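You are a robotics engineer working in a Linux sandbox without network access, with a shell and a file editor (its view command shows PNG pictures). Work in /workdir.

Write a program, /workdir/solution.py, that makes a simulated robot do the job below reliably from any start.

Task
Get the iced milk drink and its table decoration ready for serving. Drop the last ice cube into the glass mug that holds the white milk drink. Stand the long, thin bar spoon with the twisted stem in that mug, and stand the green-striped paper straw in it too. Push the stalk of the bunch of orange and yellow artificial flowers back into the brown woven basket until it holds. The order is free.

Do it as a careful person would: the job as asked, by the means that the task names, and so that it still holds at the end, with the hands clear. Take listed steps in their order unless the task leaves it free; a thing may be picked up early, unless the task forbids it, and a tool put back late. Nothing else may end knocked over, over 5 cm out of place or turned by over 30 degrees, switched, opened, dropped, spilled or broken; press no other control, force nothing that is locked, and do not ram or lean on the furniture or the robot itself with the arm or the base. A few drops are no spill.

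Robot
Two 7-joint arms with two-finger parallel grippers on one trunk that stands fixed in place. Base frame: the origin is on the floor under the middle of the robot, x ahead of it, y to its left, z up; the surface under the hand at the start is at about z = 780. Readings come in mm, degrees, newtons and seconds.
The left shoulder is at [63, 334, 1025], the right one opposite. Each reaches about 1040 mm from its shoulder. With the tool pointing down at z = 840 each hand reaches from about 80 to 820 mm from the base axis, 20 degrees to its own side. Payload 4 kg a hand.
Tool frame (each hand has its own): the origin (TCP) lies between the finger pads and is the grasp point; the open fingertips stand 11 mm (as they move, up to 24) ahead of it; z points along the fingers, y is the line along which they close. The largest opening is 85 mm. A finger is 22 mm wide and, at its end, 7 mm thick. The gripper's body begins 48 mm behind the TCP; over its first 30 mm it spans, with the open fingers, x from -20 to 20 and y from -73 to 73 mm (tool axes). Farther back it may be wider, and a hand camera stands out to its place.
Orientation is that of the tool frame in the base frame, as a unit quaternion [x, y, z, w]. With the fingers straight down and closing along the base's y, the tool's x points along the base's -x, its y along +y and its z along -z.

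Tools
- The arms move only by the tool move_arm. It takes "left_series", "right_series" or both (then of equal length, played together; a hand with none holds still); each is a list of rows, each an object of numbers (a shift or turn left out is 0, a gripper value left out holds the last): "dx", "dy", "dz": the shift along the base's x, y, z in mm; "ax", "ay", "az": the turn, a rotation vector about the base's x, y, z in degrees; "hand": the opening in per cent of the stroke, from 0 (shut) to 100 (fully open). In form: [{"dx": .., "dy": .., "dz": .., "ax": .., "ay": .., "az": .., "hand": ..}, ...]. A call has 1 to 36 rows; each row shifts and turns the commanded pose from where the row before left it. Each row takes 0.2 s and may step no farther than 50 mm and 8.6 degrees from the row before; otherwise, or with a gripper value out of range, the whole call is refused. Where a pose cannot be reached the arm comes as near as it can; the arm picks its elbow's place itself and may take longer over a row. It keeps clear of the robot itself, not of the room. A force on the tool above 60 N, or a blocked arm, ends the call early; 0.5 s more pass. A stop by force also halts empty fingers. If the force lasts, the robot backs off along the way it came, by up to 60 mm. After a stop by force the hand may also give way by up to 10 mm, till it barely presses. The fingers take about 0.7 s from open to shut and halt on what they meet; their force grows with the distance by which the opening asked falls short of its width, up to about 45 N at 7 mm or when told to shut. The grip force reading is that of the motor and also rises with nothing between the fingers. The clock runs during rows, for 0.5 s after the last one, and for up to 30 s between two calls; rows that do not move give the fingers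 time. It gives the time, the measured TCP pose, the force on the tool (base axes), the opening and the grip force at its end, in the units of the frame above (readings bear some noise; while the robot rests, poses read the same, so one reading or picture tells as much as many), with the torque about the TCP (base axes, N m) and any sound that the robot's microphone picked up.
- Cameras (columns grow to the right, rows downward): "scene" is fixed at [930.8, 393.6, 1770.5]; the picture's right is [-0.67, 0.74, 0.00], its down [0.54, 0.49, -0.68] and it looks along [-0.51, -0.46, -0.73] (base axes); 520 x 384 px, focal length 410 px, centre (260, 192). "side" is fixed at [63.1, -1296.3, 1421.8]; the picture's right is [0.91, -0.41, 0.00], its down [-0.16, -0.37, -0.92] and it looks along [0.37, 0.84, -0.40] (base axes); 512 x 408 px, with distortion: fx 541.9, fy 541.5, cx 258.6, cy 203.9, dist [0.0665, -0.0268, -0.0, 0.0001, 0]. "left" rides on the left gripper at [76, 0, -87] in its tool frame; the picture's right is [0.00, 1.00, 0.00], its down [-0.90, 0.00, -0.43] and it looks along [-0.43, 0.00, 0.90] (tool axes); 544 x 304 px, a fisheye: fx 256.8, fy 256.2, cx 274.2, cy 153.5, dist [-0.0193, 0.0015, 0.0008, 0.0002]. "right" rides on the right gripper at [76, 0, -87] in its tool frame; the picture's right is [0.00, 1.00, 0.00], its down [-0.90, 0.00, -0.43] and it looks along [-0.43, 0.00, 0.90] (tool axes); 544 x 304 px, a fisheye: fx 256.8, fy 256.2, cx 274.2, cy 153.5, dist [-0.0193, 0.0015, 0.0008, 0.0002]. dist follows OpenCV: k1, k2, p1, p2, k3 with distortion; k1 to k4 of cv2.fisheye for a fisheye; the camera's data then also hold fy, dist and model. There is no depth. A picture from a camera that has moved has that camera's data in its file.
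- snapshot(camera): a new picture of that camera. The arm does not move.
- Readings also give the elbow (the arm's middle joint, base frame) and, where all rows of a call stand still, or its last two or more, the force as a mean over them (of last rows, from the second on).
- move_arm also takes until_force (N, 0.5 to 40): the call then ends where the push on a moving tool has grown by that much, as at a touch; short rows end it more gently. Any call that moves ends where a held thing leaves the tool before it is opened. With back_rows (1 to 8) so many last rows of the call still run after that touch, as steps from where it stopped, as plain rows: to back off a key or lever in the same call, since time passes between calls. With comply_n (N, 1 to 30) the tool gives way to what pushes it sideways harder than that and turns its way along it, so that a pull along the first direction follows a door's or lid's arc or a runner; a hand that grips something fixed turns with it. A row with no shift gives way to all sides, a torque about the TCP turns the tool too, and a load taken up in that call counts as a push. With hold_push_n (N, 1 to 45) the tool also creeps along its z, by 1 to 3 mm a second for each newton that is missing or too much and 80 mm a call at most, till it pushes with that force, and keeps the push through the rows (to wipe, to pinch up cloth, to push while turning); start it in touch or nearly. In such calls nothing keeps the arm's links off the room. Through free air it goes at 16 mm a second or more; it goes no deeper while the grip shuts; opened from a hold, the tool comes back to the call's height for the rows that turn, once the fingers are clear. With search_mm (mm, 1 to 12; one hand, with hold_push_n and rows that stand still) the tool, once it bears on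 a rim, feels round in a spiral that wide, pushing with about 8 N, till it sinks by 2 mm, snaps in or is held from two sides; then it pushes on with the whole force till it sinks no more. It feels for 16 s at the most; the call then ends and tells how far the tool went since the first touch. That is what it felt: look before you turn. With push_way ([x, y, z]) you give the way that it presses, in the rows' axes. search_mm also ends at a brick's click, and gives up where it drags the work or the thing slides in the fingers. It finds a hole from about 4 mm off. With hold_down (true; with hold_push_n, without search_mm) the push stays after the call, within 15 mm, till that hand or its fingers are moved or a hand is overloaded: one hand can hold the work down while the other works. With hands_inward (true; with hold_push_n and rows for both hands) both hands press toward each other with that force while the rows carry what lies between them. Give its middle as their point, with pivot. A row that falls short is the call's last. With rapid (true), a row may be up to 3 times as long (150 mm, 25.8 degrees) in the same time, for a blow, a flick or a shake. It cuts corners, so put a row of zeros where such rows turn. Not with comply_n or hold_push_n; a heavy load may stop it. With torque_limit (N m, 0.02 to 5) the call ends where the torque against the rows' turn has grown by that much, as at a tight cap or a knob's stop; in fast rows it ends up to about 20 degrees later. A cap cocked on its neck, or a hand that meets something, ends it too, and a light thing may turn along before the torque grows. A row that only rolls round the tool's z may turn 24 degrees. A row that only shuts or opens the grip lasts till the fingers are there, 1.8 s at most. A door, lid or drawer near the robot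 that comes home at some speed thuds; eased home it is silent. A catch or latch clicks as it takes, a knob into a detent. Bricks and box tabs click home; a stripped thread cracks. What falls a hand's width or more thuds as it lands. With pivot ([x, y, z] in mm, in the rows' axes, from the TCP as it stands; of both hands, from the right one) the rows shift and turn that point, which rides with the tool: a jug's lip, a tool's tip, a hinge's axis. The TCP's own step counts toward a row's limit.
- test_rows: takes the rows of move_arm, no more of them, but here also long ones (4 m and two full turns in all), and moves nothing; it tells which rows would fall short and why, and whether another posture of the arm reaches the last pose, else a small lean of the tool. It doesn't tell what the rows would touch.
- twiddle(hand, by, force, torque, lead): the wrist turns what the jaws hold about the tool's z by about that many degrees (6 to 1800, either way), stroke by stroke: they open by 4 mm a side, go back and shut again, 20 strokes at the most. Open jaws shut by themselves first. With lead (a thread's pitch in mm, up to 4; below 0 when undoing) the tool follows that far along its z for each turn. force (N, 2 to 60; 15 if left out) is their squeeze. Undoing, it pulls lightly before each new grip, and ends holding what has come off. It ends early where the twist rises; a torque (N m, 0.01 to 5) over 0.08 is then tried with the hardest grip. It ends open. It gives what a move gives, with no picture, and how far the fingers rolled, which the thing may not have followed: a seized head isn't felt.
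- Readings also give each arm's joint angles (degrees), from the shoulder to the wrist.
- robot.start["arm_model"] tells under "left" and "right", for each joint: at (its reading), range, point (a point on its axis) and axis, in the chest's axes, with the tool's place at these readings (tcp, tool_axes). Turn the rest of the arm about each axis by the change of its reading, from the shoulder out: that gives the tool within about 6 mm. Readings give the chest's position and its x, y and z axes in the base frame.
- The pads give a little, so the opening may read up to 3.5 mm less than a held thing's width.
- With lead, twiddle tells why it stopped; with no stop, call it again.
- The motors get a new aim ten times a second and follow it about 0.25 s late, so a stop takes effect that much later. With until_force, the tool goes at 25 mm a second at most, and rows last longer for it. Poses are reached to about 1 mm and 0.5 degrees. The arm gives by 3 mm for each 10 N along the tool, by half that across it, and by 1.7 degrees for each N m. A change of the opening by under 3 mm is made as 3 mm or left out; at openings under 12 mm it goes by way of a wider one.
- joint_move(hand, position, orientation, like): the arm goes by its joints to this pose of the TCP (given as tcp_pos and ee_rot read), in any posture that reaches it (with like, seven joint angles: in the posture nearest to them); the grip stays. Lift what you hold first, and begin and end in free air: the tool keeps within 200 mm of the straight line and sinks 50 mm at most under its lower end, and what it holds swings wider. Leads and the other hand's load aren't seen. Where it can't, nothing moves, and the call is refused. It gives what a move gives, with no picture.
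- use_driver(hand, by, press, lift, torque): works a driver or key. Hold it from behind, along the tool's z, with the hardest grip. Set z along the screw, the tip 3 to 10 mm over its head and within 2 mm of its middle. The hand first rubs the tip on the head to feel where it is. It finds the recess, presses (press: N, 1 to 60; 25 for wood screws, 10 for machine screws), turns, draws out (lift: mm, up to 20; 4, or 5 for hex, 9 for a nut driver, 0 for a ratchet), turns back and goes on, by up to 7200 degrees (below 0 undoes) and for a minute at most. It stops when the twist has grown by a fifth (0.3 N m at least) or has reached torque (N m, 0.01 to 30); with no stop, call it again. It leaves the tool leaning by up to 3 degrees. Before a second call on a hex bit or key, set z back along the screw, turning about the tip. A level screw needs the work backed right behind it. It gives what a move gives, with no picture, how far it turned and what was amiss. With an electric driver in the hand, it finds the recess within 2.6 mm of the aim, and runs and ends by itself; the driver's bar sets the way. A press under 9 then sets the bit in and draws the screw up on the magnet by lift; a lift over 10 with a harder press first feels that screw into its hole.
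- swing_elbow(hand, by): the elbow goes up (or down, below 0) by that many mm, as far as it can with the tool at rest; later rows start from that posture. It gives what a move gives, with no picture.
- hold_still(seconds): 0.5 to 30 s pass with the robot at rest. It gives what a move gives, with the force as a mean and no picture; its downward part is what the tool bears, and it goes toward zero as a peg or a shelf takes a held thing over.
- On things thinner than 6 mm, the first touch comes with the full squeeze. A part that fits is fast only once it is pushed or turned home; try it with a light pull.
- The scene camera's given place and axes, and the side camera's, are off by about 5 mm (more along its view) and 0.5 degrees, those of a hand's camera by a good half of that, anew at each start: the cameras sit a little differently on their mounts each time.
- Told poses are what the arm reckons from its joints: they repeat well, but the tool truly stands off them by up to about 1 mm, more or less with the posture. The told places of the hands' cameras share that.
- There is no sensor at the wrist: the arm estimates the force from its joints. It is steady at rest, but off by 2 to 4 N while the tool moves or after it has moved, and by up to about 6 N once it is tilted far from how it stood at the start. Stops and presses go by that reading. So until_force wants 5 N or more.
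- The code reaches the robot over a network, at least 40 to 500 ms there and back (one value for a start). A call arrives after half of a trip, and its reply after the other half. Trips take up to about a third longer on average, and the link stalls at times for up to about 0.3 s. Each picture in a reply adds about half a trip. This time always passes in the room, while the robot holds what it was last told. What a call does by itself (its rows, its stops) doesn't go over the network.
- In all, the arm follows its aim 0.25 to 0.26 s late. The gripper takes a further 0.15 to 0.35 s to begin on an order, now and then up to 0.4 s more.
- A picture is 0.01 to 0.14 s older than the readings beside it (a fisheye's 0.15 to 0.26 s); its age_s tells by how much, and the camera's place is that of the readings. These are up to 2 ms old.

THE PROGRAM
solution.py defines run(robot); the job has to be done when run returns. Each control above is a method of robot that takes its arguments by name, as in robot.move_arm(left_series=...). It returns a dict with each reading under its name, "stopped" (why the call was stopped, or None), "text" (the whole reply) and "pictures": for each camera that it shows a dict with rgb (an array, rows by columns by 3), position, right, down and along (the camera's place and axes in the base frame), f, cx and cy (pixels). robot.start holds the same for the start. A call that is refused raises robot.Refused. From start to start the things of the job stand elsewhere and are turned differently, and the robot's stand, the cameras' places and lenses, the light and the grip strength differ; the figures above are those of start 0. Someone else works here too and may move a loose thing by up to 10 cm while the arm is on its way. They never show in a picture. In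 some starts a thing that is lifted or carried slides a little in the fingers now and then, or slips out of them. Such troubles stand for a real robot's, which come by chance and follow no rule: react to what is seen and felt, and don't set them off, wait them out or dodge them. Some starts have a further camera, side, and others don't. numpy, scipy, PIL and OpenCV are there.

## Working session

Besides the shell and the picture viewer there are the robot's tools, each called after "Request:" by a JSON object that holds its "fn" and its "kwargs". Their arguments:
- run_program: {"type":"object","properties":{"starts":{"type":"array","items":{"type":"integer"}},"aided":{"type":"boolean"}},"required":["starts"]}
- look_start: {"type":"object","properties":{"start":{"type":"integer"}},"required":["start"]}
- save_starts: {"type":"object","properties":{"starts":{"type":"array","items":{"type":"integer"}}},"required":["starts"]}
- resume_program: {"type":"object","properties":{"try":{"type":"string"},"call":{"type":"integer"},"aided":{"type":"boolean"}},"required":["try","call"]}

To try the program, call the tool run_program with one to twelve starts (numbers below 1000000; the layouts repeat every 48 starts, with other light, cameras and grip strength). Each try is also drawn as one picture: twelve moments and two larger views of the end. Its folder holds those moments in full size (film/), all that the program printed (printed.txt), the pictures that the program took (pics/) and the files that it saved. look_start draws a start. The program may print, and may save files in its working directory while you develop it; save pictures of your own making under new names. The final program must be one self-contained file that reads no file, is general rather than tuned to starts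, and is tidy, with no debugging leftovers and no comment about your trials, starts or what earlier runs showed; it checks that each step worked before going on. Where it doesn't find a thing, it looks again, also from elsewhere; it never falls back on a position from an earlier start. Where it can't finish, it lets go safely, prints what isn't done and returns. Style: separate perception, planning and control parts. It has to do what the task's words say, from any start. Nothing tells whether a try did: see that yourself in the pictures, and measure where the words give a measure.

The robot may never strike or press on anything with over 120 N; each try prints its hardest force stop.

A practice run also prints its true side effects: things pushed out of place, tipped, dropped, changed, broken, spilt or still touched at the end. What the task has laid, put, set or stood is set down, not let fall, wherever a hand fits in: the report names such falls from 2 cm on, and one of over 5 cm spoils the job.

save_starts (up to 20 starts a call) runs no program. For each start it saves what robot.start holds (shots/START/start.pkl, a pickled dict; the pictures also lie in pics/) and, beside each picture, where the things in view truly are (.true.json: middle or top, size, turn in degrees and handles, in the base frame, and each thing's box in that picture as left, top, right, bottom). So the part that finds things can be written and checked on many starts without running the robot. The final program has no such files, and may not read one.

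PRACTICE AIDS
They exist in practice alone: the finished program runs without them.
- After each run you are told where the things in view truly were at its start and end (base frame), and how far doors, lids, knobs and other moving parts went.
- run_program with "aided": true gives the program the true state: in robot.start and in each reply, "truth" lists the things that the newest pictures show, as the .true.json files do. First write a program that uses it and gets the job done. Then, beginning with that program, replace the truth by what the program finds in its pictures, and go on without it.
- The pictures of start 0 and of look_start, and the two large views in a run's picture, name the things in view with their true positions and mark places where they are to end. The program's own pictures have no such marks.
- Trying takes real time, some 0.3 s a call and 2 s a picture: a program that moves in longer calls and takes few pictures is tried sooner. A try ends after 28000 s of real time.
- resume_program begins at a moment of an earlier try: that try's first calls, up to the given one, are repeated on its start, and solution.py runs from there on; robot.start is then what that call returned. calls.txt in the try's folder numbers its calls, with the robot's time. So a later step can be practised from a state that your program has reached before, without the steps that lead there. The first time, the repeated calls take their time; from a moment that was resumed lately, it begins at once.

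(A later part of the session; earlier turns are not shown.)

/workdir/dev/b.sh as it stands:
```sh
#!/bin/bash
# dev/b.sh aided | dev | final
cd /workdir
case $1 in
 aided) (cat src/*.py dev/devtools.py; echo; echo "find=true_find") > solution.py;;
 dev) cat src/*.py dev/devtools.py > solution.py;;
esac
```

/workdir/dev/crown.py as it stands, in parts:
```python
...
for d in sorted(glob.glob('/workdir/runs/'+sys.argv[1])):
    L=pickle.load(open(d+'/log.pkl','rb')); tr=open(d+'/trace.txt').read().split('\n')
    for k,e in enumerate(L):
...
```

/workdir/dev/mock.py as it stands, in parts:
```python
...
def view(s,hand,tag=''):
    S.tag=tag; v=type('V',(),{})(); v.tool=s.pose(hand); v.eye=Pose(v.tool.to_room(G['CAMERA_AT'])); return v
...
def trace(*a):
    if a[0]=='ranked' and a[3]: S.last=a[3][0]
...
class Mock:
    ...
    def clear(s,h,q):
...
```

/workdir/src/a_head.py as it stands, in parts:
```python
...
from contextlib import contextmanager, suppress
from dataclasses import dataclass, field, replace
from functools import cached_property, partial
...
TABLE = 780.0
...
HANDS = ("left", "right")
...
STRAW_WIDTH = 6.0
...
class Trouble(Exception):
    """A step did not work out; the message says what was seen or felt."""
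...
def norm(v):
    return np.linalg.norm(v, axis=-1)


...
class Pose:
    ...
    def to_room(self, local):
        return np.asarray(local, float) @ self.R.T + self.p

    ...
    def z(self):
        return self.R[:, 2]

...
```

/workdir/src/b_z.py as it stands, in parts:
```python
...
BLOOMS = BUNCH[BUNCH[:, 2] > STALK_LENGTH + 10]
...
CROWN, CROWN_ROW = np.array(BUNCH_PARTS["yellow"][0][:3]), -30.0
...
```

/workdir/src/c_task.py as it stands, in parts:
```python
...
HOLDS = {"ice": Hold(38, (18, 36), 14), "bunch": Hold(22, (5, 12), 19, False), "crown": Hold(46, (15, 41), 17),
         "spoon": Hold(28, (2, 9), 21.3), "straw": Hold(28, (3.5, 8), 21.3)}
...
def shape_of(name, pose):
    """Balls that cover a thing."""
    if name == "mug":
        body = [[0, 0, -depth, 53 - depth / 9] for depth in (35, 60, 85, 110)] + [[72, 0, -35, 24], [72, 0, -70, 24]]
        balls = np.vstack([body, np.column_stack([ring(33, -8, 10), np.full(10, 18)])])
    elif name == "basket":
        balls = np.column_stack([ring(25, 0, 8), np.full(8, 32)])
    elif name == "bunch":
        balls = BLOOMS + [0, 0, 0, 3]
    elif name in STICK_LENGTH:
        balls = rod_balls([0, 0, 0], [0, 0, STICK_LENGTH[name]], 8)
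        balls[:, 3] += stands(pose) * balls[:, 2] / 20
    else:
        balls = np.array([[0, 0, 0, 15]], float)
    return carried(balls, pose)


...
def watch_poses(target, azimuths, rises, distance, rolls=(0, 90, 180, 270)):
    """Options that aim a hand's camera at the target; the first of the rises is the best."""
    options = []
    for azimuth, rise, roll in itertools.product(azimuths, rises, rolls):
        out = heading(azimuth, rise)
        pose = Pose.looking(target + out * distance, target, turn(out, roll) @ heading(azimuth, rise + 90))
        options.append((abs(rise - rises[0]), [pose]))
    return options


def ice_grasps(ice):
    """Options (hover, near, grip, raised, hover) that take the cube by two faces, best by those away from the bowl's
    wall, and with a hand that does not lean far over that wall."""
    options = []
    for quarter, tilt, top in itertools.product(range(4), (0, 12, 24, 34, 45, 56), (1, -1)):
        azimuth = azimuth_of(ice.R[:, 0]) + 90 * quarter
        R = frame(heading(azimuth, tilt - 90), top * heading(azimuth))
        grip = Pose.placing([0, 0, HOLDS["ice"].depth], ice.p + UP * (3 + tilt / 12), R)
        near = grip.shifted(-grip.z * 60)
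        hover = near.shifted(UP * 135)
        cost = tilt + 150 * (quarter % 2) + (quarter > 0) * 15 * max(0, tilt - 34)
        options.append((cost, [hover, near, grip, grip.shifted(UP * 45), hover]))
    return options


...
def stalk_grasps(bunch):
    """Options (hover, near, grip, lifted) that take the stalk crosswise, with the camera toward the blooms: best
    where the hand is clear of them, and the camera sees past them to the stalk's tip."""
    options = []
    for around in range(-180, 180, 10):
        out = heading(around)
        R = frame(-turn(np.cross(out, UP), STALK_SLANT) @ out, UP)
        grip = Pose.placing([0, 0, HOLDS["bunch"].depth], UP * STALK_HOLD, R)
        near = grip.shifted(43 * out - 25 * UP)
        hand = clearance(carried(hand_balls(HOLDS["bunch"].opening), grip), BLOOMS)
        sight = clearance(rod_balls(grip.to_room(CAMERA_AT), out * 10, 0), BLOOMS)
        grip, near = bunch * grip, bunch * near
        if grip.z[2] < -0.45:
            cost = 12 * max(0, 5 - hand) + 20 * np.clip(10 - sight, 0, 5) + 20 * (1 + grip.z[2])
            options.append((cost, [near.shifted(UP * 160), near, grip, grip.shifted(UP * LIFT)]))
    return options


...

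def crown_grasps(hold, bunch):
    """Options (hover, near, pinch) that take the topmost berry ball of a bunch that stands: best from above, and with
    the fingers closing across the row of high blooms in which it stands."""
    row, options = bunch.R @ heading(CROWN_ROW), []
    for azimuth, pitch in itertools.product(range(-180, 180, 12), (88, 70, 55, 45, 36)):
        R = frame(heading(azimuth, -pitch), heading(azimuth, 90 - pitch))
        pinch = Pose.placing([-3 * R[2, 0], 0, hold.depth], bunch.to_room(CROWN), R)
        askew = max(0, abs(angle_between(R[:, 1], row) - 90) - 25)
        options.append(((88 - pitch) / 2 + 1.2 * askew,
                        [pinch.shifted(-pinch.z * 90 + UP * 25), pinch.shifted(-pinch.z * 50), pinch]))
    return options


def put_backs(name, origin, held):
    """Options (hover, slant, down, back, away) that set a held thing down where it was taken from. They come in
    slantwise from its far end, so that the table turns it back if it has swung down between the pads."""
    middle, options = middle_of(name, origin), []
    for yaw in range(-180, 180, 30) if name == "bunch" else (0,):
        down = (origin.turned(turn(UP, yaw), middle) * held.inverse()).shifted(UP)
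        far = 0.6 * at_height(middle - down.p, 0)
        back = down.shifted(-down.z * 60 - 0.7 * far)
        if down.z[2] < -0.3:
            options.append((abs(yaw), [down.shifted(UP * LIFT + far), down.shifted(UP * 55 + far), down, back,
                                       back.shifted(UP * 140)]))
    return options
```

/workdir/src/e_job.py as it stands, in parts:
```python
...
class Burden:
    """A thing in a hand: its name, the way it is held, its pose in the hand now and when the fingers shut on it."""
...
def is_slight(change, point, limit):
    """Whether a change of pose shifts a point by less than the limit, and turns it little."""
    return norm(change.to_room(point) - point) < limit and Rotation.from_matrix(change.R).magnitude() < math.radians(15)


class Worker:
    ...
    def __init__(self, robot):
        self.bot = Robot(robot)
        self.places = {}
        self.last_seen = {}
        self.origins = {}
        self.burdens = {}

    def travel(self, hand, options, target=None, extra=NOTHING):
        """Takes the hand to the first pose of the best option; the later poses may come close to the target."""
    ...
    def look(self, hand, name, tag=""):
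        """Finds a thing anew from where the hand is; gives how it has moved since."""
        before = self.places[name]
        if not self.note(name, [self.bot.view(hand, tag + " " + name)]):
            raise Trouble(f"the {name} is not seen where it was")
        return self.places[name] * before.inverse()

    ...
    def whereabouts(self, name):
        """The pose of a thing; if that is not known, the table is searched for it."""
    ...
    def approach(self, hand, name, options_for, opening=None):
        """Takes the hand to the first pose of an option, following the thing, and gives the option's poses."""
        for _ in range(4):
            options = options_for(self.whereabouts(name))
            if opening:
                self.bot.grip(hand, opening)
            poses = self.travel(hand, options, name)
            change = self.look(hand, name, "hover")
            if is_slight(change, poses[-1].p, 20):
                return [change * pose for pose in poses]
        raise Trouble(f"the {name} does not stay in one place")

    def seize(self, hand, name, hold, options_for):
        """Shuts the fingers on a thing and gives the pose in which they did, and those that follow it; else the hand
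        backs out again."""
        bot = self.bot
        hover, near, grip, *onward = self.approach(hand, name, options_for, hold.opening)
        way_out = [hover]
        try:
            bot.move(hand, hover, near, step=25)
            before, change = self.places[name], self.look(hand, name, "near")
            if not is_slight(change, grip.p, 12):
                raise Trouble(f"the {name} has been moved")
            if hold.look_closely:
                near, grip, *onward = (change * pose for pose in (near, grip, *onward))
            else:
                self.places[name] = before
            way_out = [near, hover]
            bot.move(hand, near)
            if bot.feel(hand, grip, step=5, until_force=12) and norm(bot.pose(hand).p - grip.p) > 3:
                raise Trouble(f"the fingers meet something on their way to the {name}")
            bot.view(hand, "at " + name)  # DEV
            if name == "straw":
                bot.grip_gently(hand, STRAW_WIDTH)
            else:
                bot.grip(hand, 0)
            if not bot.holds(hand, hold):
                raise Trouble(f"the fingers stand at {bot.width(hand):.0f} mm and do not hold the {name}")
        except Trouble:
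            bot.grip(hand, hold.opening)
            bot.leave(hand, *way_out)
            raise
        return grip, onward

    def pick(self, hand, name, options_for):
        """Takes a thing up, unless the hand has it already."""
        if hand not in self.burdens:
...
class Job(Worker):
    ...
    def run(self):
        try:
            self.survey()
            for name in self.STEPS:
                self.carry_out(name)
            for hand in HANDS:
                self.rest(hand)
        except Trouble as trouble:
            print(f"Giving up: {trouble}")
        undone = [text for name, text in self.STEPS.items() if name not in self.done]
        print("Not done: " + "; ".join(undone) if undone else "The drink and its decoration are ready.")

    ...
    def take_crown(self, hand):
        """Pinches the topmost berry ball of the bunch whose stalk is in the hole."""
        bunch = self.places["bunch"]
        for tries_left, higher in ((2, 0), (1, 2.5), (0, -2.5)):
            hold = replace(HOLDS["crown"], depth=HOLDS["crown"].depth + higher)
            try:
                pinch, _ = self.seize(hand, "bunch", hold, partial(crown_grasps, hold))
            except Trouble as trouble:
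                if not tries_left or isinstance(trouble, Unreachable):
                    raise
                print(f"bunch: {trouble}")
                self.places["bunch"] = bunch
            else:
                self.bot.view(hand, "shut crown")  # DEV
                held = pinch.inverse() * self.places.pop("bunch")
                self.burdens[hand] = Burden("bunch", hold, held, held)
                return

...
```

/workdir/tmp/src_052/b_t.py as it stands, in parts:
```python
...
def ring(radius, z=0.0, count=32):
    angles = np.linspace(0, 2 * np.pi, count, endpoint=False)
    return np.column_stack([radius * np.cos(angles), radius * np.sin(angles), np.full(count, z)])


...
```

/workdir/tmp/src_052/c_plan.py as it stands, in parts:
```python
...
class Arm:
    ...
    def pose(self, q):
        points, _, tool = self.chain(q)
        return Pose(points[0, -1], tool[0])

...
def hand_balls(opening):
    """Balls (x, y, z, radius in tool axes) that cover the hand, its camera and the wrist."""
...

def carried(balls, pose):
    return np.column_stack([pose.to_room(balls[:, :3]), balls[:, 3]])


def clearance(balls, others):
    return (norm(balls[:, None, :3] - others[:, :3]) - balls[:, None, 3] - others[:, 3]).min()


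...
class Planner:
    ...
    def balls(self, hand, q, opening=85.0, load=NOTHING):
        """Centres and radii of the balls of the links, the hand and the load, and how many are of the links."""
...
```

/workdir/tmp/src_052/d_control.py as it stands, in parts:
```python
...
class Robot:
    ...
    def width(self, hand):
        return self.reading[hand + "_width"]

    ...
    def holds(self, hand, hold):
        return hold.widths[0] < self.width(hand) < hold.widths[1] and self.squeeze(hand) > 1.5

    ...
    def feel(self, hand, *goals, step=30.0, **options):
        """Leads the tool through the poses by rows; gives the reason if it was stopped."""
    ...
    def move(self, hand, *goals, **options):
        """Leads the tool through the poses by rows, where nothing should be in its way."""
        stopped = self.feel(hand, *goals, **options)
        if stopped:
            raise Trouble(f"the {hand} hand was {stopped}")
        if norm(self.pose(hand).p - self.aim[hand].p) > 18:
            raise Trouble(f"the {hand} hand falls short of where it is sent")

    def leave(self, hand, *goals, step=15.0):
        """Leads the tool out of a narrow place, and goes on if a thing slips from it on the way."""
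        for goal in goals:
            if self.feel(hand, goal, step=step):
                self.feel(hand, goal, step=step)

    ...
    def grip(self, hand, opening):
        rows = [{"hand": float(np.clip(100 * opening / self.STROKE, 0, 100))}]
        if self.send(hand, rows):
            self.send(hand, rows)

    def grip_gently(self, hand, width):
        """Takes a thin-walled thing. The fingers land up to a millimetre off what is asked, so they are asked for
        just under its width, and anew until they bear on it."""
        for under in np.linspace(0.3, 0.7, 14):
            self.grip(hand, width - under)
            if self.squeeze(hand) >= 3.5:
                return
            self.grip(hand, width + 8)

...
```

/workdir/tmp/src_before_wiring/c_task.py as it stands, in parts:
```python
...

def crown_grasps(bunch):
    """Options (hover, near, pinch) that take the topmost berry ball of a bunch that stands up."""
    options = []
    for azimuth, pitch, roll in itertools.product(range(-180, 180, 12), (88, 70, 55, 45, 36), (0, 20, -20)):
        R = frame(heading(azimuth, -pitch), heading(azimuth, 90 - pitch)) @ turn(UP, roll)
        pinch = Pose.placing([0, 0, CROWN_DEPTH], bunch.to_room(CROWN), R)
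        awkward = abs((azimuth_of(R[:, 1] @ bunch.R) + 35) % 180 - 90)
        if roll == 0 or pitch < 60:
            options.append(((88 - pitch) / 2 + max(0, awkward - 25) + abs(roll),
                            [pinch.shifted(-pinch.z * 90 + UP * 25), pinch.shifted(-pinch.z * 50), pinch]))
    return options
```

```bash
cd /workdir; cat > dev/ed.py <<'E'
def sub(f,a,b):
    f='/workdir/src/'+f if '/' not in f else f
    s=open(f).read(); assert s.count(a)==1,(f,a,s.count(a)); open(f,'w').write(s.replace(a,b))
def cut(f,a,b,new):
    f='/workdir/src/'+f if '/' not in f else f
    s=open(f).read(); i=s.index(a); j=s.index(b,i) if b else len(s); open(f,'w').write(s[:i]+new+s[j:])
E
python - <<'E'
exec(open('dev/ed.py').read())
sub('c_task.py','''        hand = clearance(carried(hand_balls(HOLDS["bunch"].opening), grip), BLOOMS)
''','''        hand = clearance(carried(balls, grip), BLOOMS)
''')
sub('c_task.py','''    options = []
    for around in range(-180, 180, 10):''','''    options, balls = [], hand_balls(HOLDS["bunch"].opening)
    for around in range(-180, 180, 10):''')
sub('c_task.py','''        if grip.z[2] < -0.45:
''','''        if grip.z[2] < -0.15 and (grip.to_room(balls[:, :3])[:, 2] - balls[:, 3]).min() > TABLE + 2:
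''')
sub('c_task.py','''        if down.z[2] < -0.3:''','''        if down.z[2] < -0.1:''')
sub('c_task.py','''def ice_grasps(ice):''','''def shunning(options, missed):
    """The options, made dearer the more they hold the hand like one of the poses in which it has missed."""
    def likeness(a, b):
        return max(0, 1 - math.degrees(Rotation.from_matrix(a.R.T @ b.R).magnitude()) / 30)

    return [(cost + 60 * sum(likeness(poses[0], miss) for miss in missed), poses) for cost, poses in options]


def ice_grasps(ice):''')
sub('e_job.py','''        self.burdens = {}
''','''        self.burdens = {}
        self.misses = {hand: [] for hand in HANDS}
''')
sub('e_job.py','''            options = options_for(self.whereabouts(name))
''','''            options = shunning(options_for(self.whereabouts(name)), self.misses[hand])
''')
cut('e_job.py','        way_out = [hover]\n','        return grip, onward','''        way_out = [hover]
        try:
            bot.move(hand, hover)
            bot.move(hand, near, step=10, until_force=12)
            before, change = self.places[name], self.look(hand, name, "near")
            if not is_slight(change, grip.p, 12):
                raise Trouble(f"the {name} has been moved")
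            if hold.look_closely:
                near, grip, *onward = (change * pose for pose in (near, grip, *onward))
            else:
                self.places[name] = before
            way_out = [near, hover]
            bot.move(hand, near)
            if bot.feel(hand, grip, step=5, until_force=12) and norm(bot.pose(hand).p - grip.p) > 3:
                raise Trouble(f"the fingers meet something on their way to the {name}")
            bot.view(hand, "at " + name)  # DEV
            if name == "straw":
                bot.grip_gently(hand, STRAW_WIDTH)
            else:
                bot.grip(hand, 0)
            if not bot.holds(hand, hold):
                raise Trouble(f"the fingers stand at {bot.width(hand):.0f} mm and do not hold the {name}")
        except Trouble:
            self.misses[hand].append(grip)
            bot.grip(hand, hold.opening)
            bot.leave(hand, *way_out)
            raise
        self.misses[hand].clear()
''')
cut('e_job.py','        for tries_left, higher in','            except Trouble as trouble','''        for tries_left in (3, 2, 1, 0):
            try:
                pinch, _ = self.seize(hand, "bunch", HOLDS["crown"], crown_grasps)
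''')
sub('e_job.py','Burden("bunch", hold, held, held)','Burden("bunch", HOLDS["crown"], held, held)')
sub('c_task.py','def crown_grasps(hold, bunch):','def crown_grasps(bunch):')
sub('c_task.py','0, hold.depth], bunch.to_room(CROWN), R)','0, HOLDS["crown"].depth], bunch.to_room(CROWN), R)')
sub('a_head.py','dataclass, field, replace','dataclass, field')
E
dev/b.sh dev; for s in 102 107; do n=$(grep -n "stand at 14" runs/051_start$s/trace.txt | head -1 | cut -d: -f1); sed -n "1,${n}p" runs/051_start$s/trace.txt | tail -36 | grep -E "rows right 1 " | sed -E 's/.* w //' | tr '\n' '|'; echo; done; for d in runs/05[012]*; do awk '/view .* at straw/{f=1;printf "\n%s: ",FILENAME;next} f&&/rows right 1 /{sub(/.* w /,""); if($1<10)printf "%s/%s ",$1,$2; next} {f=0}' $d/trace.txt; done | sed 's/runs\///; s/\/trace.txt//'; cat dev/mockall.sh
```

```text
27.9 0.1|5.9 0.0|13.9 0.1|5.9 0.1|13.9 0.1|5.9 0.0|13.9 0.0|5.9 0.0|13.9 0.1|5.9 0.0|13.9 0.0|6.5 0.0|14.3 0.0|5.6 3.0|13.9 0.0|5.9 0.0|13.9 0.0|5.9 0.0|13.9 0.0|5.9 0.0|13.9 0.1|5.9 0.1|13.9 0.0|5.9 0.0|13.9 0.1|5.9 0.1|13.9 0.1|5.9 0.0|13.9 0.0|27.9 0.1|
28.1 0.0|6.0 0.0|13.9 0.1|6.0 0.2|13.9 0.1|6.0 0.1|13.9 0.1|5.5 0.2|13.9 0.1|6.0 0.0|13.9 0.0|6.0 0.1|13.9 0.1|6.0 0.1|13.9 0.0|5.5 0.1|13.7 0.0|5.5 0.5|13.9 0.1|6.0 0.0|13.9 0.0|6.0 0.0|13.9 0.0|6.0 0.1|13.9 0.0|6.0 0.0|13.9 0.1|5.5 0.1|13.9 0.1|28.1 0.0|

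050_start100: 5.9/0.1 5.9/0.1 5.9/0.1 5.9/0.0 5.6/0.1 5.6/0.8 5.9/0.1 5.9/0.0 5.9/0.0 5.9/0.1 5.9/0.1 5.9/0.1 5.3/5.3 
050_start101: 6.0/2.3 6.0/0.0 6.0/0.1 6.0/0.1 6.0/0.1 6.0/0.1 6.4/0.0 5.6/3.6 
050_start102: 5.9/0.1 5.9/0.1 5.9/0.0 5.9/0.1 6.5/0.1 5.6/4.8 
050_start103: 5.9/0.0 5.9/0.0 5.9/0.0 5.9/0.0 5.9/0.1 6.3/0.0 5.6/3.0 5.9/0.0 5.9/0.0 5.9/0.0 5.9/0.0 5.9/0.0 5.2/5.6 
050_start110: 6.1/0.3 6.1/0.0 6.1/0.1 6.1/0.1 6.4/0.0 5.5/2.5 6.1/0.1 6.1/0.0 6.1/0.0 6.1/0.1 6.1/0.1 6.1/0.2 5.2/4.4 
050_start143: 6.1/0.1 6.1/0.0 6.1/0.1 6.1/0.1 6.1/0.0 6.4/0.1 5.1/5.3 
051_start100: 5.9/0.0 5.9/0.0 5.9/0.1 5.9/0.0 6.4/0.1 5.6/2.5 5.9/0.0 5.9/0.1 5.9/0.0 5.9/0.0 6.4/0.1 5.3/3.7 
051_start102: 5.9/0.0 5.9/0.1 5.9/0.0 5.9/0.0 5.9/0.0 6.5/0.0 5.6/3.0 5.9/0.0 5.9/0.0 5.9/0.0 5.9/0.1 5.9/0.0 5.9/0.1 5.9/0.0 
051_start102: 5.9/0.1 6.5/0.1 5.6/3.9 
051_start104: 6.1/1.3 6.1/0.1 6.1/0.0 6.1/0.0 6.1/0.0 6.1/0.0 6.4/0.1 5.1/3.9 
051_start105: 5.9/0.2 5.9/0.1 5.9/0.0 5.9/0.0 6.3/0.0 5.6/3.2 5.9/0.1 5.9/0.1 5.9/0.1 5.9/0.1 6.3/0.0 5.3/3.6 
051_start106: 5.9/0.0 5.9/0.1 5.6/0.2 5.6/0.4 5.9/0.0 5.9/0.1 5.9/0.1 5.9/0.0 5.9/0.0 5.2/4.7 
051_start107: 6.0/0.0 6.0/0.2 6.0/0.1 5.5/0.2 6.0/0.0 6.0/0.1 6.0/0.1 5.5/0.1 5.5/0.5 6.0/0.0 6.0/0.0 6.0/0.1 6.0/0.0 5.5/0.1 
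051_start107: 6.0/0.1 6.0/0.1 5.5/0.4 6.0/0.0 6.0/0.0 6.0/0.0 6.0/0.1 6.0/0.0 6.0/0.1 6.0/0.0 6.0/0.1 6.0/0.2 6.0/0.1 5.3/6.7 
051_start108: 6.1/0.1 6.1/0.0 6.1/0.0 6.1/0.1 6.1/0.0 6.5/0.0 5.4/3.2 6.1/0.0 6.1/0.1 6.1/0.0 6.1/0.1 6.5/0.0 5.1/4.1 
051_start143: 6.1/0.0 6.1/0.0 6.1/0.1 6.1/0.1 6.1/0.1 6.4/0.0 5.8/3.6 
052_start106: 5.9/0.1 6.5/0.0 5.2/3.8 
052_start107: 6.0/0.4 6.0/0.0 6.0/0.0 5.5/0.1 8.4/2.9 6.0/0.1 5.5/0.5 6.0/0.5 6.0/0.1 5.3/5.8 cd /workdir; export OMP_NUM_THREADS=1 OPENBLAS_NUM_THREADS=1; (python dev/mock.py $(seq 0 23) > tmp/a.txt 2>&1 & python dev/mock.py $(seq 24 47) > tmp/b.txt 2>&1; wait); cat tmp/a.txt tmp/b.txt
```

```bash
cd /workdir; ls runs/052_start107; grep -rliE "crush|squash|dent|spoil|broken" runs --include=*.txt --include=*.json | head; for d in runs/0[0-4]*; do [ -f $d/trace.txt ] && awk '/view .* at straw/{f=1;printf "%s: ",FILENAME;next} f&&/rows right 1 /{sub(/.* w /,""); if($1<10){printf "%s/%s ",$1,$2}; next} f{f=0;print ""}' $d/trace.txt; done | sed 's/runs\///; s/\/trace.txt//' | cut -c1-130 | head -24; ls dev tmp/*.py 2>/dev/null | tr '\n' ' '
```

```text
calls.txt
film
film.png
log.pkl
pics
printed.txt
solution.py
trace.txt
046_start13: 5.6/8.5 
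046_start2: 5.5/8.0 
047_start101: 5.6/6.1 
047_start102: 3.1/38.0 
047_start102: 3.7/4.4 
047_start102: 3.1/0.4 
047_start102: 4.0/4.9 
047_start102: 3.1/0.2 
047_start103: 3.1/37.2 
047_start103: 0.0/1.5 
047_start103: 0.0/0.0 
047_start103: 0.0/31.7 
047_start103: 0.0/32.2 
047_start104: 5.6/6.4 
047_start105: 3.6/33.9 
047_start105: 0.0/0.2 
047_start105: 2.6/0.1 
047_start105: 2.6/3.4 
047_start105: 3.3/0.2 
047_start107: 3.6/41.1 
047_start107: 0.0/10.2 
047_start107: 3.1/8.2 
047_start107: 3.6/0.1 
047_start107: 4.8/0.2 
tmp/c1.py tmp/c10.py tmp/c11.py tmp/c12.py tmp/c13.py tmp/c14.py tmp/c15.py tmp/c2.py tmp/c3.py tmp/c4.py tmp/c5.py tmp/c6.py tmp/c7.py tmp/c8.py tmp/c9.py tmp/sol_047.py tmp/t.py tmp/t2.py tmp/t3.py tmp/t4.py tmp/x.py  dev: b.sh base0.py bdata.py bfit.py bshow.py btrain.py cam.py crown.py devtools.py e1.py e10.py e11.py e12.py e13.py e14.py e15.py e16.py e17.py e18.py e19.py e2.py e20.py e3.py e4.py e5.py e6.py e7.py e8.py e9.py ed.py ev.py evall.sh evb.py evh.py evheld.py evs.py evst.py feet.py fl.py hull.py hull2.py kin.py lay.py load.py mock.py mockall.sh mont.py replan.py scan.py showlog.py summ.py t1.py t10.py t2.py t3.py t4.py t5.py t6.py t7.py t8.py t9.py tr.py why.py 
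```

```bash
cd /workdir; grep -n -A14 "def grip_gently\|def grip(" runs/047_start102/solution.py | head -44; grep -n "straw\": Hold\|STRAW_WIDTH\|straw\".*squeeze" runs/047_start102/solution.py runs/046_start13/solution.py| cut -c1-220; for r in 047_start101 047_start102 047_start105; do grep -A3 "at straw" runs/$r/trace.txt | head -4 | sed -E 's/ q \[[^]]*\]//' | cut -c1-170; done
```

```text
648:    def grip(self, hand, opening):
649-        self.send(hand, [{"hand": float(np.clip(100 * opening / self.STROKE, 0, 100))}])
650-        return self.width(hand)
651-
652-    def hop(self, hand, q):
653-        """Goes to a nearby posture by the joints, or by rows where that is refused; tells whether it got there."""
654-        goal = self.planner.arms[hand].pose(q)
655-        try:
656-            reply = self.robot.joint_move(hand=hand, position=goal.p.tolist(), like=q.tolist(),
657-                                          orientation=Rotation.from_matrix(goal.R).as_quat().tolist())
658-        except self.robot.Refused:
659-            trace("refused")  # DEV
660-            self.feel(hand, goal)
661-        else:
662-            trace("hop", hand, "", "", reply)  # DEV
    view 41 right at straw
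[329.0] rows right 1 p [292.5, -121.9, 804.9] F [-0.3, 0.4, 0.4] w 5.6 6.1
    view 42 right shut straw
[335.4] rows right 18 p [292.5, -122.1, 1010.2] F [0.3, -0.4, -1.3] w 5.6 5.9
    view 51 right at straw
[376.6] rows right 1 p [529.2, -201.6, 804.2] F [-1.2, -0.4, 2.2] w 3.1 38.0 stops so far: 1
[378.0] rows right 1 p [529.2, -201.6, 804.2] F [-1.2, -0.2, 2.5] w 27.9 0.0 stops so far: 1
[379.0] rows right 2 p [528.6, -201.7, 859.3] F [-1.6, 0.7, -0.1] w 27.9 0.2 stops so far: 1
    view 39 right at straw
[307.1] rows right 1 p [605.8, -17.7, 804.6] F [0.2, -1.6, 0.8] w 3.6 33.9 stops so far: 1
[308.5] rows right 1 p [605.8, -17.7, 804.5] F [0.2, -1.5, 0.8] w 28.1 0.1 stops so far: 1
[309.6] rows right 2 p [605.3, -17.3, 859.6] F [-1.1, 0.1, -0.1] w 28.1 0.1 stops so far: 1
```

```bash
cd /workdir; grep -n '"straw": \|"straw":Hold\|bot.grip(hand, hold' runs/047_start102/solution.py | cut -c1-200; grep -n -A8 "^class Hold" runs/047_start102/solution.py | cut -c1-160; grep -ln "grip_gently" runs/04[5-9]*/solution.py | head -2; ls runs | sed -n 40,62p | tr '\n' ' '; head -c 1500 runs/048_start101/printed.txt
```

```text
27:STICK_LENGTH = {"straw": 197.0, "spoon": 290.0}
425:STICK_HOLD = {"straw": 168.0, "spoon": 212.0}
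697:                      "straw": lambda: self.stand_stick("straw"), "spoon": lambda: self.stand_stick("spoon")}
runs/049_start100/solution.py
runs/049_start101/solution.py
034_start1 035_start1 036_start1 037_start1 038_start1 039_start1 040_start1 041_start1 042_start1 043_start1 044_start1 045_start1 046_start13 046_start2 047_start100 047_start101 047_start102 047_start103 047_start104 047_start105 047_start106 047_start107 047_start108 via 28
6.5 28>6.9(0.1) 28>6.0(0.1) 28>6.0(0.0) 28>6.4(0.1)
6 28>6.9(0.2) 28>6.0(0.1) 28>5.6(0.1) 28>5.6(0.1)
5.5 28>5.2(0.1) 28>6.0(0.0) 28>4.3(0.2) 28>5.2(0.0)
5 28>4.1(0.0) 28>4.3(0.3) 28>4.8(0.0) 28>4.1(0.1)
4.5 28>4.1(0.1) 28>4.3(0.1) 28>4.8(0.0) 28>3.6(0.1)
4.1 28>3.2(0.0) 28>4.3(0.1) 28>4.8(0.1) 28>3.6(0.0)
3.5 28>3.2(0.1) 28>2.4(0.1) 28>3.2(0.1) 28>2.4(0.1)
3 28>3.2(0.1) 28>2.0(0.1) 28>2.4(0.0) 28>2.8(0.1)
via 14
6.5 13.6>5.6(0.0) 14.4>6.9(0.0) 14.0>6.0(0.1) 14.0>6.0(0.0)
6 14.0>6.4(0.1) 14.4>6.9(0.0) 13.6>5.6(0.0) 13.6>5.2(0.1)
5.5 14.4>4.8(0.0) 13.6>5.2(0.1) 14.4>4.8(0.0) 13.6>5.2(0.1)
5 14.4>4.8(0.1) 13.6>5.6(0.1) 13.6>5.2(0.1) 14.4>4.8(0.1)
4.5 14.0>3.6(0.0) 13.6>3.6(0.0) 13.6>5.2(0.1) 14.4>4.8(0.1)
4.1 13.6>3.2(0.0) 14.4>4.8(0.1) 14.0>3.6(0.1) 13.6>3.6(0.0)
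3.5 13.6>3.2(0.0) 14.0>2.4(0.1) 14.4>2.8(0.1) 14.0>4.1(0.0)
3 14.0>4.1(0.0) 14.0>4.1(0.0) 14.0>4.1(0.0) 14.0>3.6(0.1)
via 9
6.5 9.7>7.1(0.1) 8.4>5.6(0.0) 9.2>7.1(0.1) 8.0>8.0(0.1)
6 8.4>5.2(0.1) 8.4>6.9(0.0) 9.7>5.2(0.2) 8.8>5.6(0.0)
5.5 9.2>5.6(0.0) 9.7>5.2(0.0) 8.8>6.0(0.0) 9.7>5.6(0.0)
5 9.7>4.3(0.1) 8.4>5.2(0.0) 8.8>4.8(0.1) 9.7>6.0(0.0)
4.5 9.9>3.6(0.1) 9.7>5.2(0.1) 8.4>5.2(0.0) 8.4>4.3(0.0)
4.1 8.8>4.1(0.1) 8.0>4.3(0.1) 8.8>3.2(0.0) 8.8>3.6(0.1)
3.5 9.2>4.1(0.0) 8.4>2.8(0.0) 8.0>4.3(0.1) 8.8>4.1(0.2)
3 8.4>3.2(0.0) 8.4>2.8(0.1) 9.9>3.6(0.0) 9.7>3.2(0.1)
```

```bash
cd /workdir; python - <<'E'
exec(open('dev/ed.py').read())
sub('d_control.py','np.linspace(0.3, 0.7, 14)','np.linspace(0.4, 0.8, 24)')
E
dev/b.sh dev; bash dev/mockall.sh | cut -c1-170
```

```text
s0 ice79 mug14 bun28 bas18 bun97 spo30 mug37@97 str15 mug75@97 
s1 ice44 mug10 bun80 bas73 bun12 spo63 mug25@98 str7 mug88@98 
s2 ice55 mug8 bun118 bas93 bun171 spo22 mug14@81 str26 mug87@81 
s3 ice74 mug15 bun63 bas19 bun100 spo72 mug25@111 str12 mug75@111 
s4 ice82 mug11 bun118 bas18 bun142 spo40 mug14@98 str12 mug77@98 
s5 ice34 mug13 bun28 bas65 bun14 spo30 mug13@88 str27 mug85@88 
s6 ice48 mug11 bun118 bas17 bun144 spo60 mug14@93 str26 mug88@93 
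s7 ice34 mug14 bun45 bas34 bun11 spo87 mug26@96 str67 mug76@96 
s8 ice56 mug17 bun47 bas19 bun44 spo62 mug41@105 str51 mug76@105 
s9 ice87 mug13 bun151 bas40 bun168 spo21 mug13@91 str48 mug107@91 
s10 ice104 mug14 bun125 bas17 bun121 spo32 mug12@79 str29 mug91@79 
s11 ice89 mug11 bun124 bas18 bun118 spo76 mug28@104 str11 mug88@104 
s12 ice94 mug24 bun61 bas19 bun77 spo156 mug27@96 str40 mug83@96 
s13 ice82 mug11 bun6 bas42 bun90 spo43 mug20@92 str9 mug73@92 
s14 ice52 mug11 bun70 bas18 bun139 spo42 mug21@102 str42 mug81@102 
s15 ice55 mug13 bun123 bas34 bun56 spo56 mug26@100 str23 mug87@100 
s16 ice32 mug14 bun41 bas20 bun12 spo155 mug14@103 str20 mug96@103 
s17 ice111 mug7 bun75 bas18 bun112 spo71 mug23@74 str31 mug85@74 {'r-basket(near ice)': 1, 'r-basket(at ice)': 2, 'r-basket(shut ice)': 6}
s18 ice126 mug21 bun5 bas18 bun116 spo10 mug22@89 str15 mug78@89 {'r-basket(near ice)': -1, 'r-basket(at ice)': 2, 'r-basket(shut ice)': 4}
s19 ice53 mug11 bun75 bas131 bun39 spo19 mug26@83 str13 mug76@83 
s20 ice86 mug8 bun150 bas34 bun158 spo23 mug28@88 str59 mug86@88 
s21 ice71 mug10 bun72 bas19 bun91 spo10 mug21@95 str9 mug76@95 
s22 ice84 mug16 bun117 bas18 bun140 spo53 mug42@99 str25 mug110@99 
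s23 ice53 mug12 bun78 bas51 bun50 spo16 mug25@87 str75 mug101@87 
s24 ice123 mug11 bun78 bas18 bun139 spo10 mug20@92 str11 mug74@92 {'r-basket(near ice)': 2, 'r-basket(at ice)': 3, 'r-basket(shut ice)': 7}
s25 ice53 mug13 bun74 bas20 bun48 spo138 mug25@96 str10 mug79@96 
s26 ice63 mug15 bun45 bas19 bun49 spo45 mug18@91 str35 mug77@91 
s27 ice43 mug11 bun55 bas60 bun13 spo59 mug13@85 str27 mug94@85 
s28 ice87 mug11 bun74 bas18 bun137 spo26 mug27@95 str8 mug89@95 
s29 ice44 mug11 bun72 bas48 bun11 spo60 mug26@96 str6 mug89@96 
s30 ice43 mug8 bun47 bas85 bun11 spo49 mug16@85 str60 mug78@85 
s31 ice89 mug8 bun77 bas18 bun137 spo82 mug19@86 str13 mug78@86 
s32 ice58 mug14 bun43 bas19 bun45 spo34 mug27@103 str20 mug81@103 {'r-tub(near straw)': 3, 'r-tub(at straw)': 3}
s33 ice91 mug10 bun110 bas17 bun76 spo17 mug25@95 str43 mug77@95 
s34 ice81 mug13 bun75 bas46 bun74 spo61 mug16@84 str144 mug85@84 {'r-bunch(near straw)': 4, 'r-bunch(at straw)': 4}
s35 ice126 mug14 bun75 bas33 bun59 spo14 mug30@85 str130 mug77@85 {'r-basket(near ice)': -2, 'r-basket(at ice)': -2, 'r-basket(shut ice)': 8, 'r-handle(near straw)': 6, '
s36 ice52 mug14 bun51 bas18 bun40 spo32 mug12@92 str53 mug90@92 
s37 ice56 mug14 bun28 bas46 bun27 spo45 mug15@81 str76 mug97@81 
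s38 ice56 mug9 bun151 bas25 bun162 spo22 mug12@92 str29 mug90@92 
s39 ice98 mug16 bun125 bas18 bun56 spo19 mug42@87 str134 mug96@87 {'r-bunch(near straw)': 6}
s40 ice59 mug14 bun52 bas34 bun63 spo64 mug26@97 str37 mug89@97 
s41 ice88 mug9 bun77 bas18 bun110 spo13 mug13@91 str17 mug78@91 
s42 ice53 mug10 bun78 bas90 bun15 spo23 mug13@90 str15 mug79@90 
s43 ice68 mug9 bun78 bas17 bun120 spo18 mug15@90 str16 mug80@90 
s44 ice119 mug7 bun106 bas31 bun99 spo35 mug25@75 str30 mug97@75 
s45 ice55 mug11 bun131 bas85 bun172 spo16 mug29@100 str18 mug78@100 
s46 ice32 mug16 bun28 bas18 bun45 spo26 mug24@110 str24 mug92@110 
s47 ice33 mug12 bun69 bas107 bun12 spo83 mug14@95 str43 mug90@95 {'r-bunch(near spoon)': 6}
```

```bash
cd /workdir; python - <<'E'
exec(open('dev/ed.py').read())
sub('c_task.py','''        balls = np.column_stack([ring(25, 0, 8), np.full(8, 32)])
''','''        balls = np.vstack([ring_balls(25, -5, 30), ring_balls(39, 21, 14)])
''')
sub('c_task.py','np.column_stack([ring(33, -8, 10), np.full(10, 18)])','ring_balls(33, -8, 18)')
sub('c_plan.py','''def carried(balls''','''def ring_balls(radius, z, size):
    return np.column_stack([ring(radius, z, 12), np.full(12, size)])


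def carried(balls''')
E
dev/b.sh dev; export OMP_NUM_THREADS=1 OPENBLAS_NUM_THREADS=1; (python dev/mock.py 17 18 24 12 10 > tmp/a.txt 2>&1 & python dev/mock.py 35 44 39 33 31 > tmp/b.txt 2>&1; wait); cat tmp/a.txt tmp/b.txt | cut -c1-220
cat > dev/brief.sh <<'E'
#!/bin/bash
# brief.sh RUNPREFIX : one block a start
for d in /workdir/runs/$1*; do echo "== $(basename $d)"; grep -E "TROUBLE|NOTFOUND|BIG|short|pressed|left the tool" $d/trace.txt | sed -E 's/ q \[[^]]*\]//; s/ F \[.*(heard: thud)? ?stopped.*left the tool.*/ SLIP/; s/^ +//; s/short (-?[0-9.]+).*/sh\1/; s/pressed to (\S+) (\S+).*/pr\1\2/; s/scores (\S+).*/\1/' | cut -c1-100 | tr '\n' ';' | cut -c1-${2:-700}; echo; done
E
chmod +x dev/brief.sh
```

```text
s17 ice115 mug7 bun75 bas18 bun112 spo71 mug23@74 str31 mug85@74 {'r-basket(near ice)': 1, 'r-basket(at ice)': 2, 'r-basket(shut ice)': 6}
s18 ice128 mug21 bun5 bas18 bun116 spo10 mug22@89 str15 mug78@89 {'r-basket(near ice)': -1, 'r-basket(at ice)': 2, 'r-basket(shut ice)': 4}
s24 ice128 mug11 bun78 bas18 bun139 spo10 mug20@92 str11 mug74@92 {'r-basket(near ice)': 2, 'r-basket(at ice)': 3, 'r-basket(shut ice)': 7}
s12 ice102 mug24 bun61 bas19 bun77 spo156 mug27@96 str40 mug83@96 
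s10 ice107 mug14 bun125 bas17 bun121 spo32 mug12@79 str29 mug91@79 
s35 ice134 mug14 bun75 bas33 bun59 spo14 mug30@85 str130 mug77@85 {'r-basket(near ice)': -2, 'r-basket(at ice)': -2, 'r-basket(shut ice)': 8, 'r-handle(near straw)': 6, 'r-handle(at straw)': 6}
s44 ice119 mug8 bun106 bas31 bun94 spo34 mug25@75 str30 mug97@75 {'r-basket(near ice)': 8, 'r-basket(at ice)': 8, 'r-basket(shut ice)': 8}
s39 ice104 mug16 bun125 bas18 bun56 spo19 mug42@87 str134 mug96@87 {'r-bunch(near straw)': 6}
s33 ice98 mug10 bun110 bas17 bun76 spo17 mug25@95 str43 mug77@95 
s31 ice93 mug8 bun77 bas18 bun137 spo82 mug19@86 str13 mug78@86 
```

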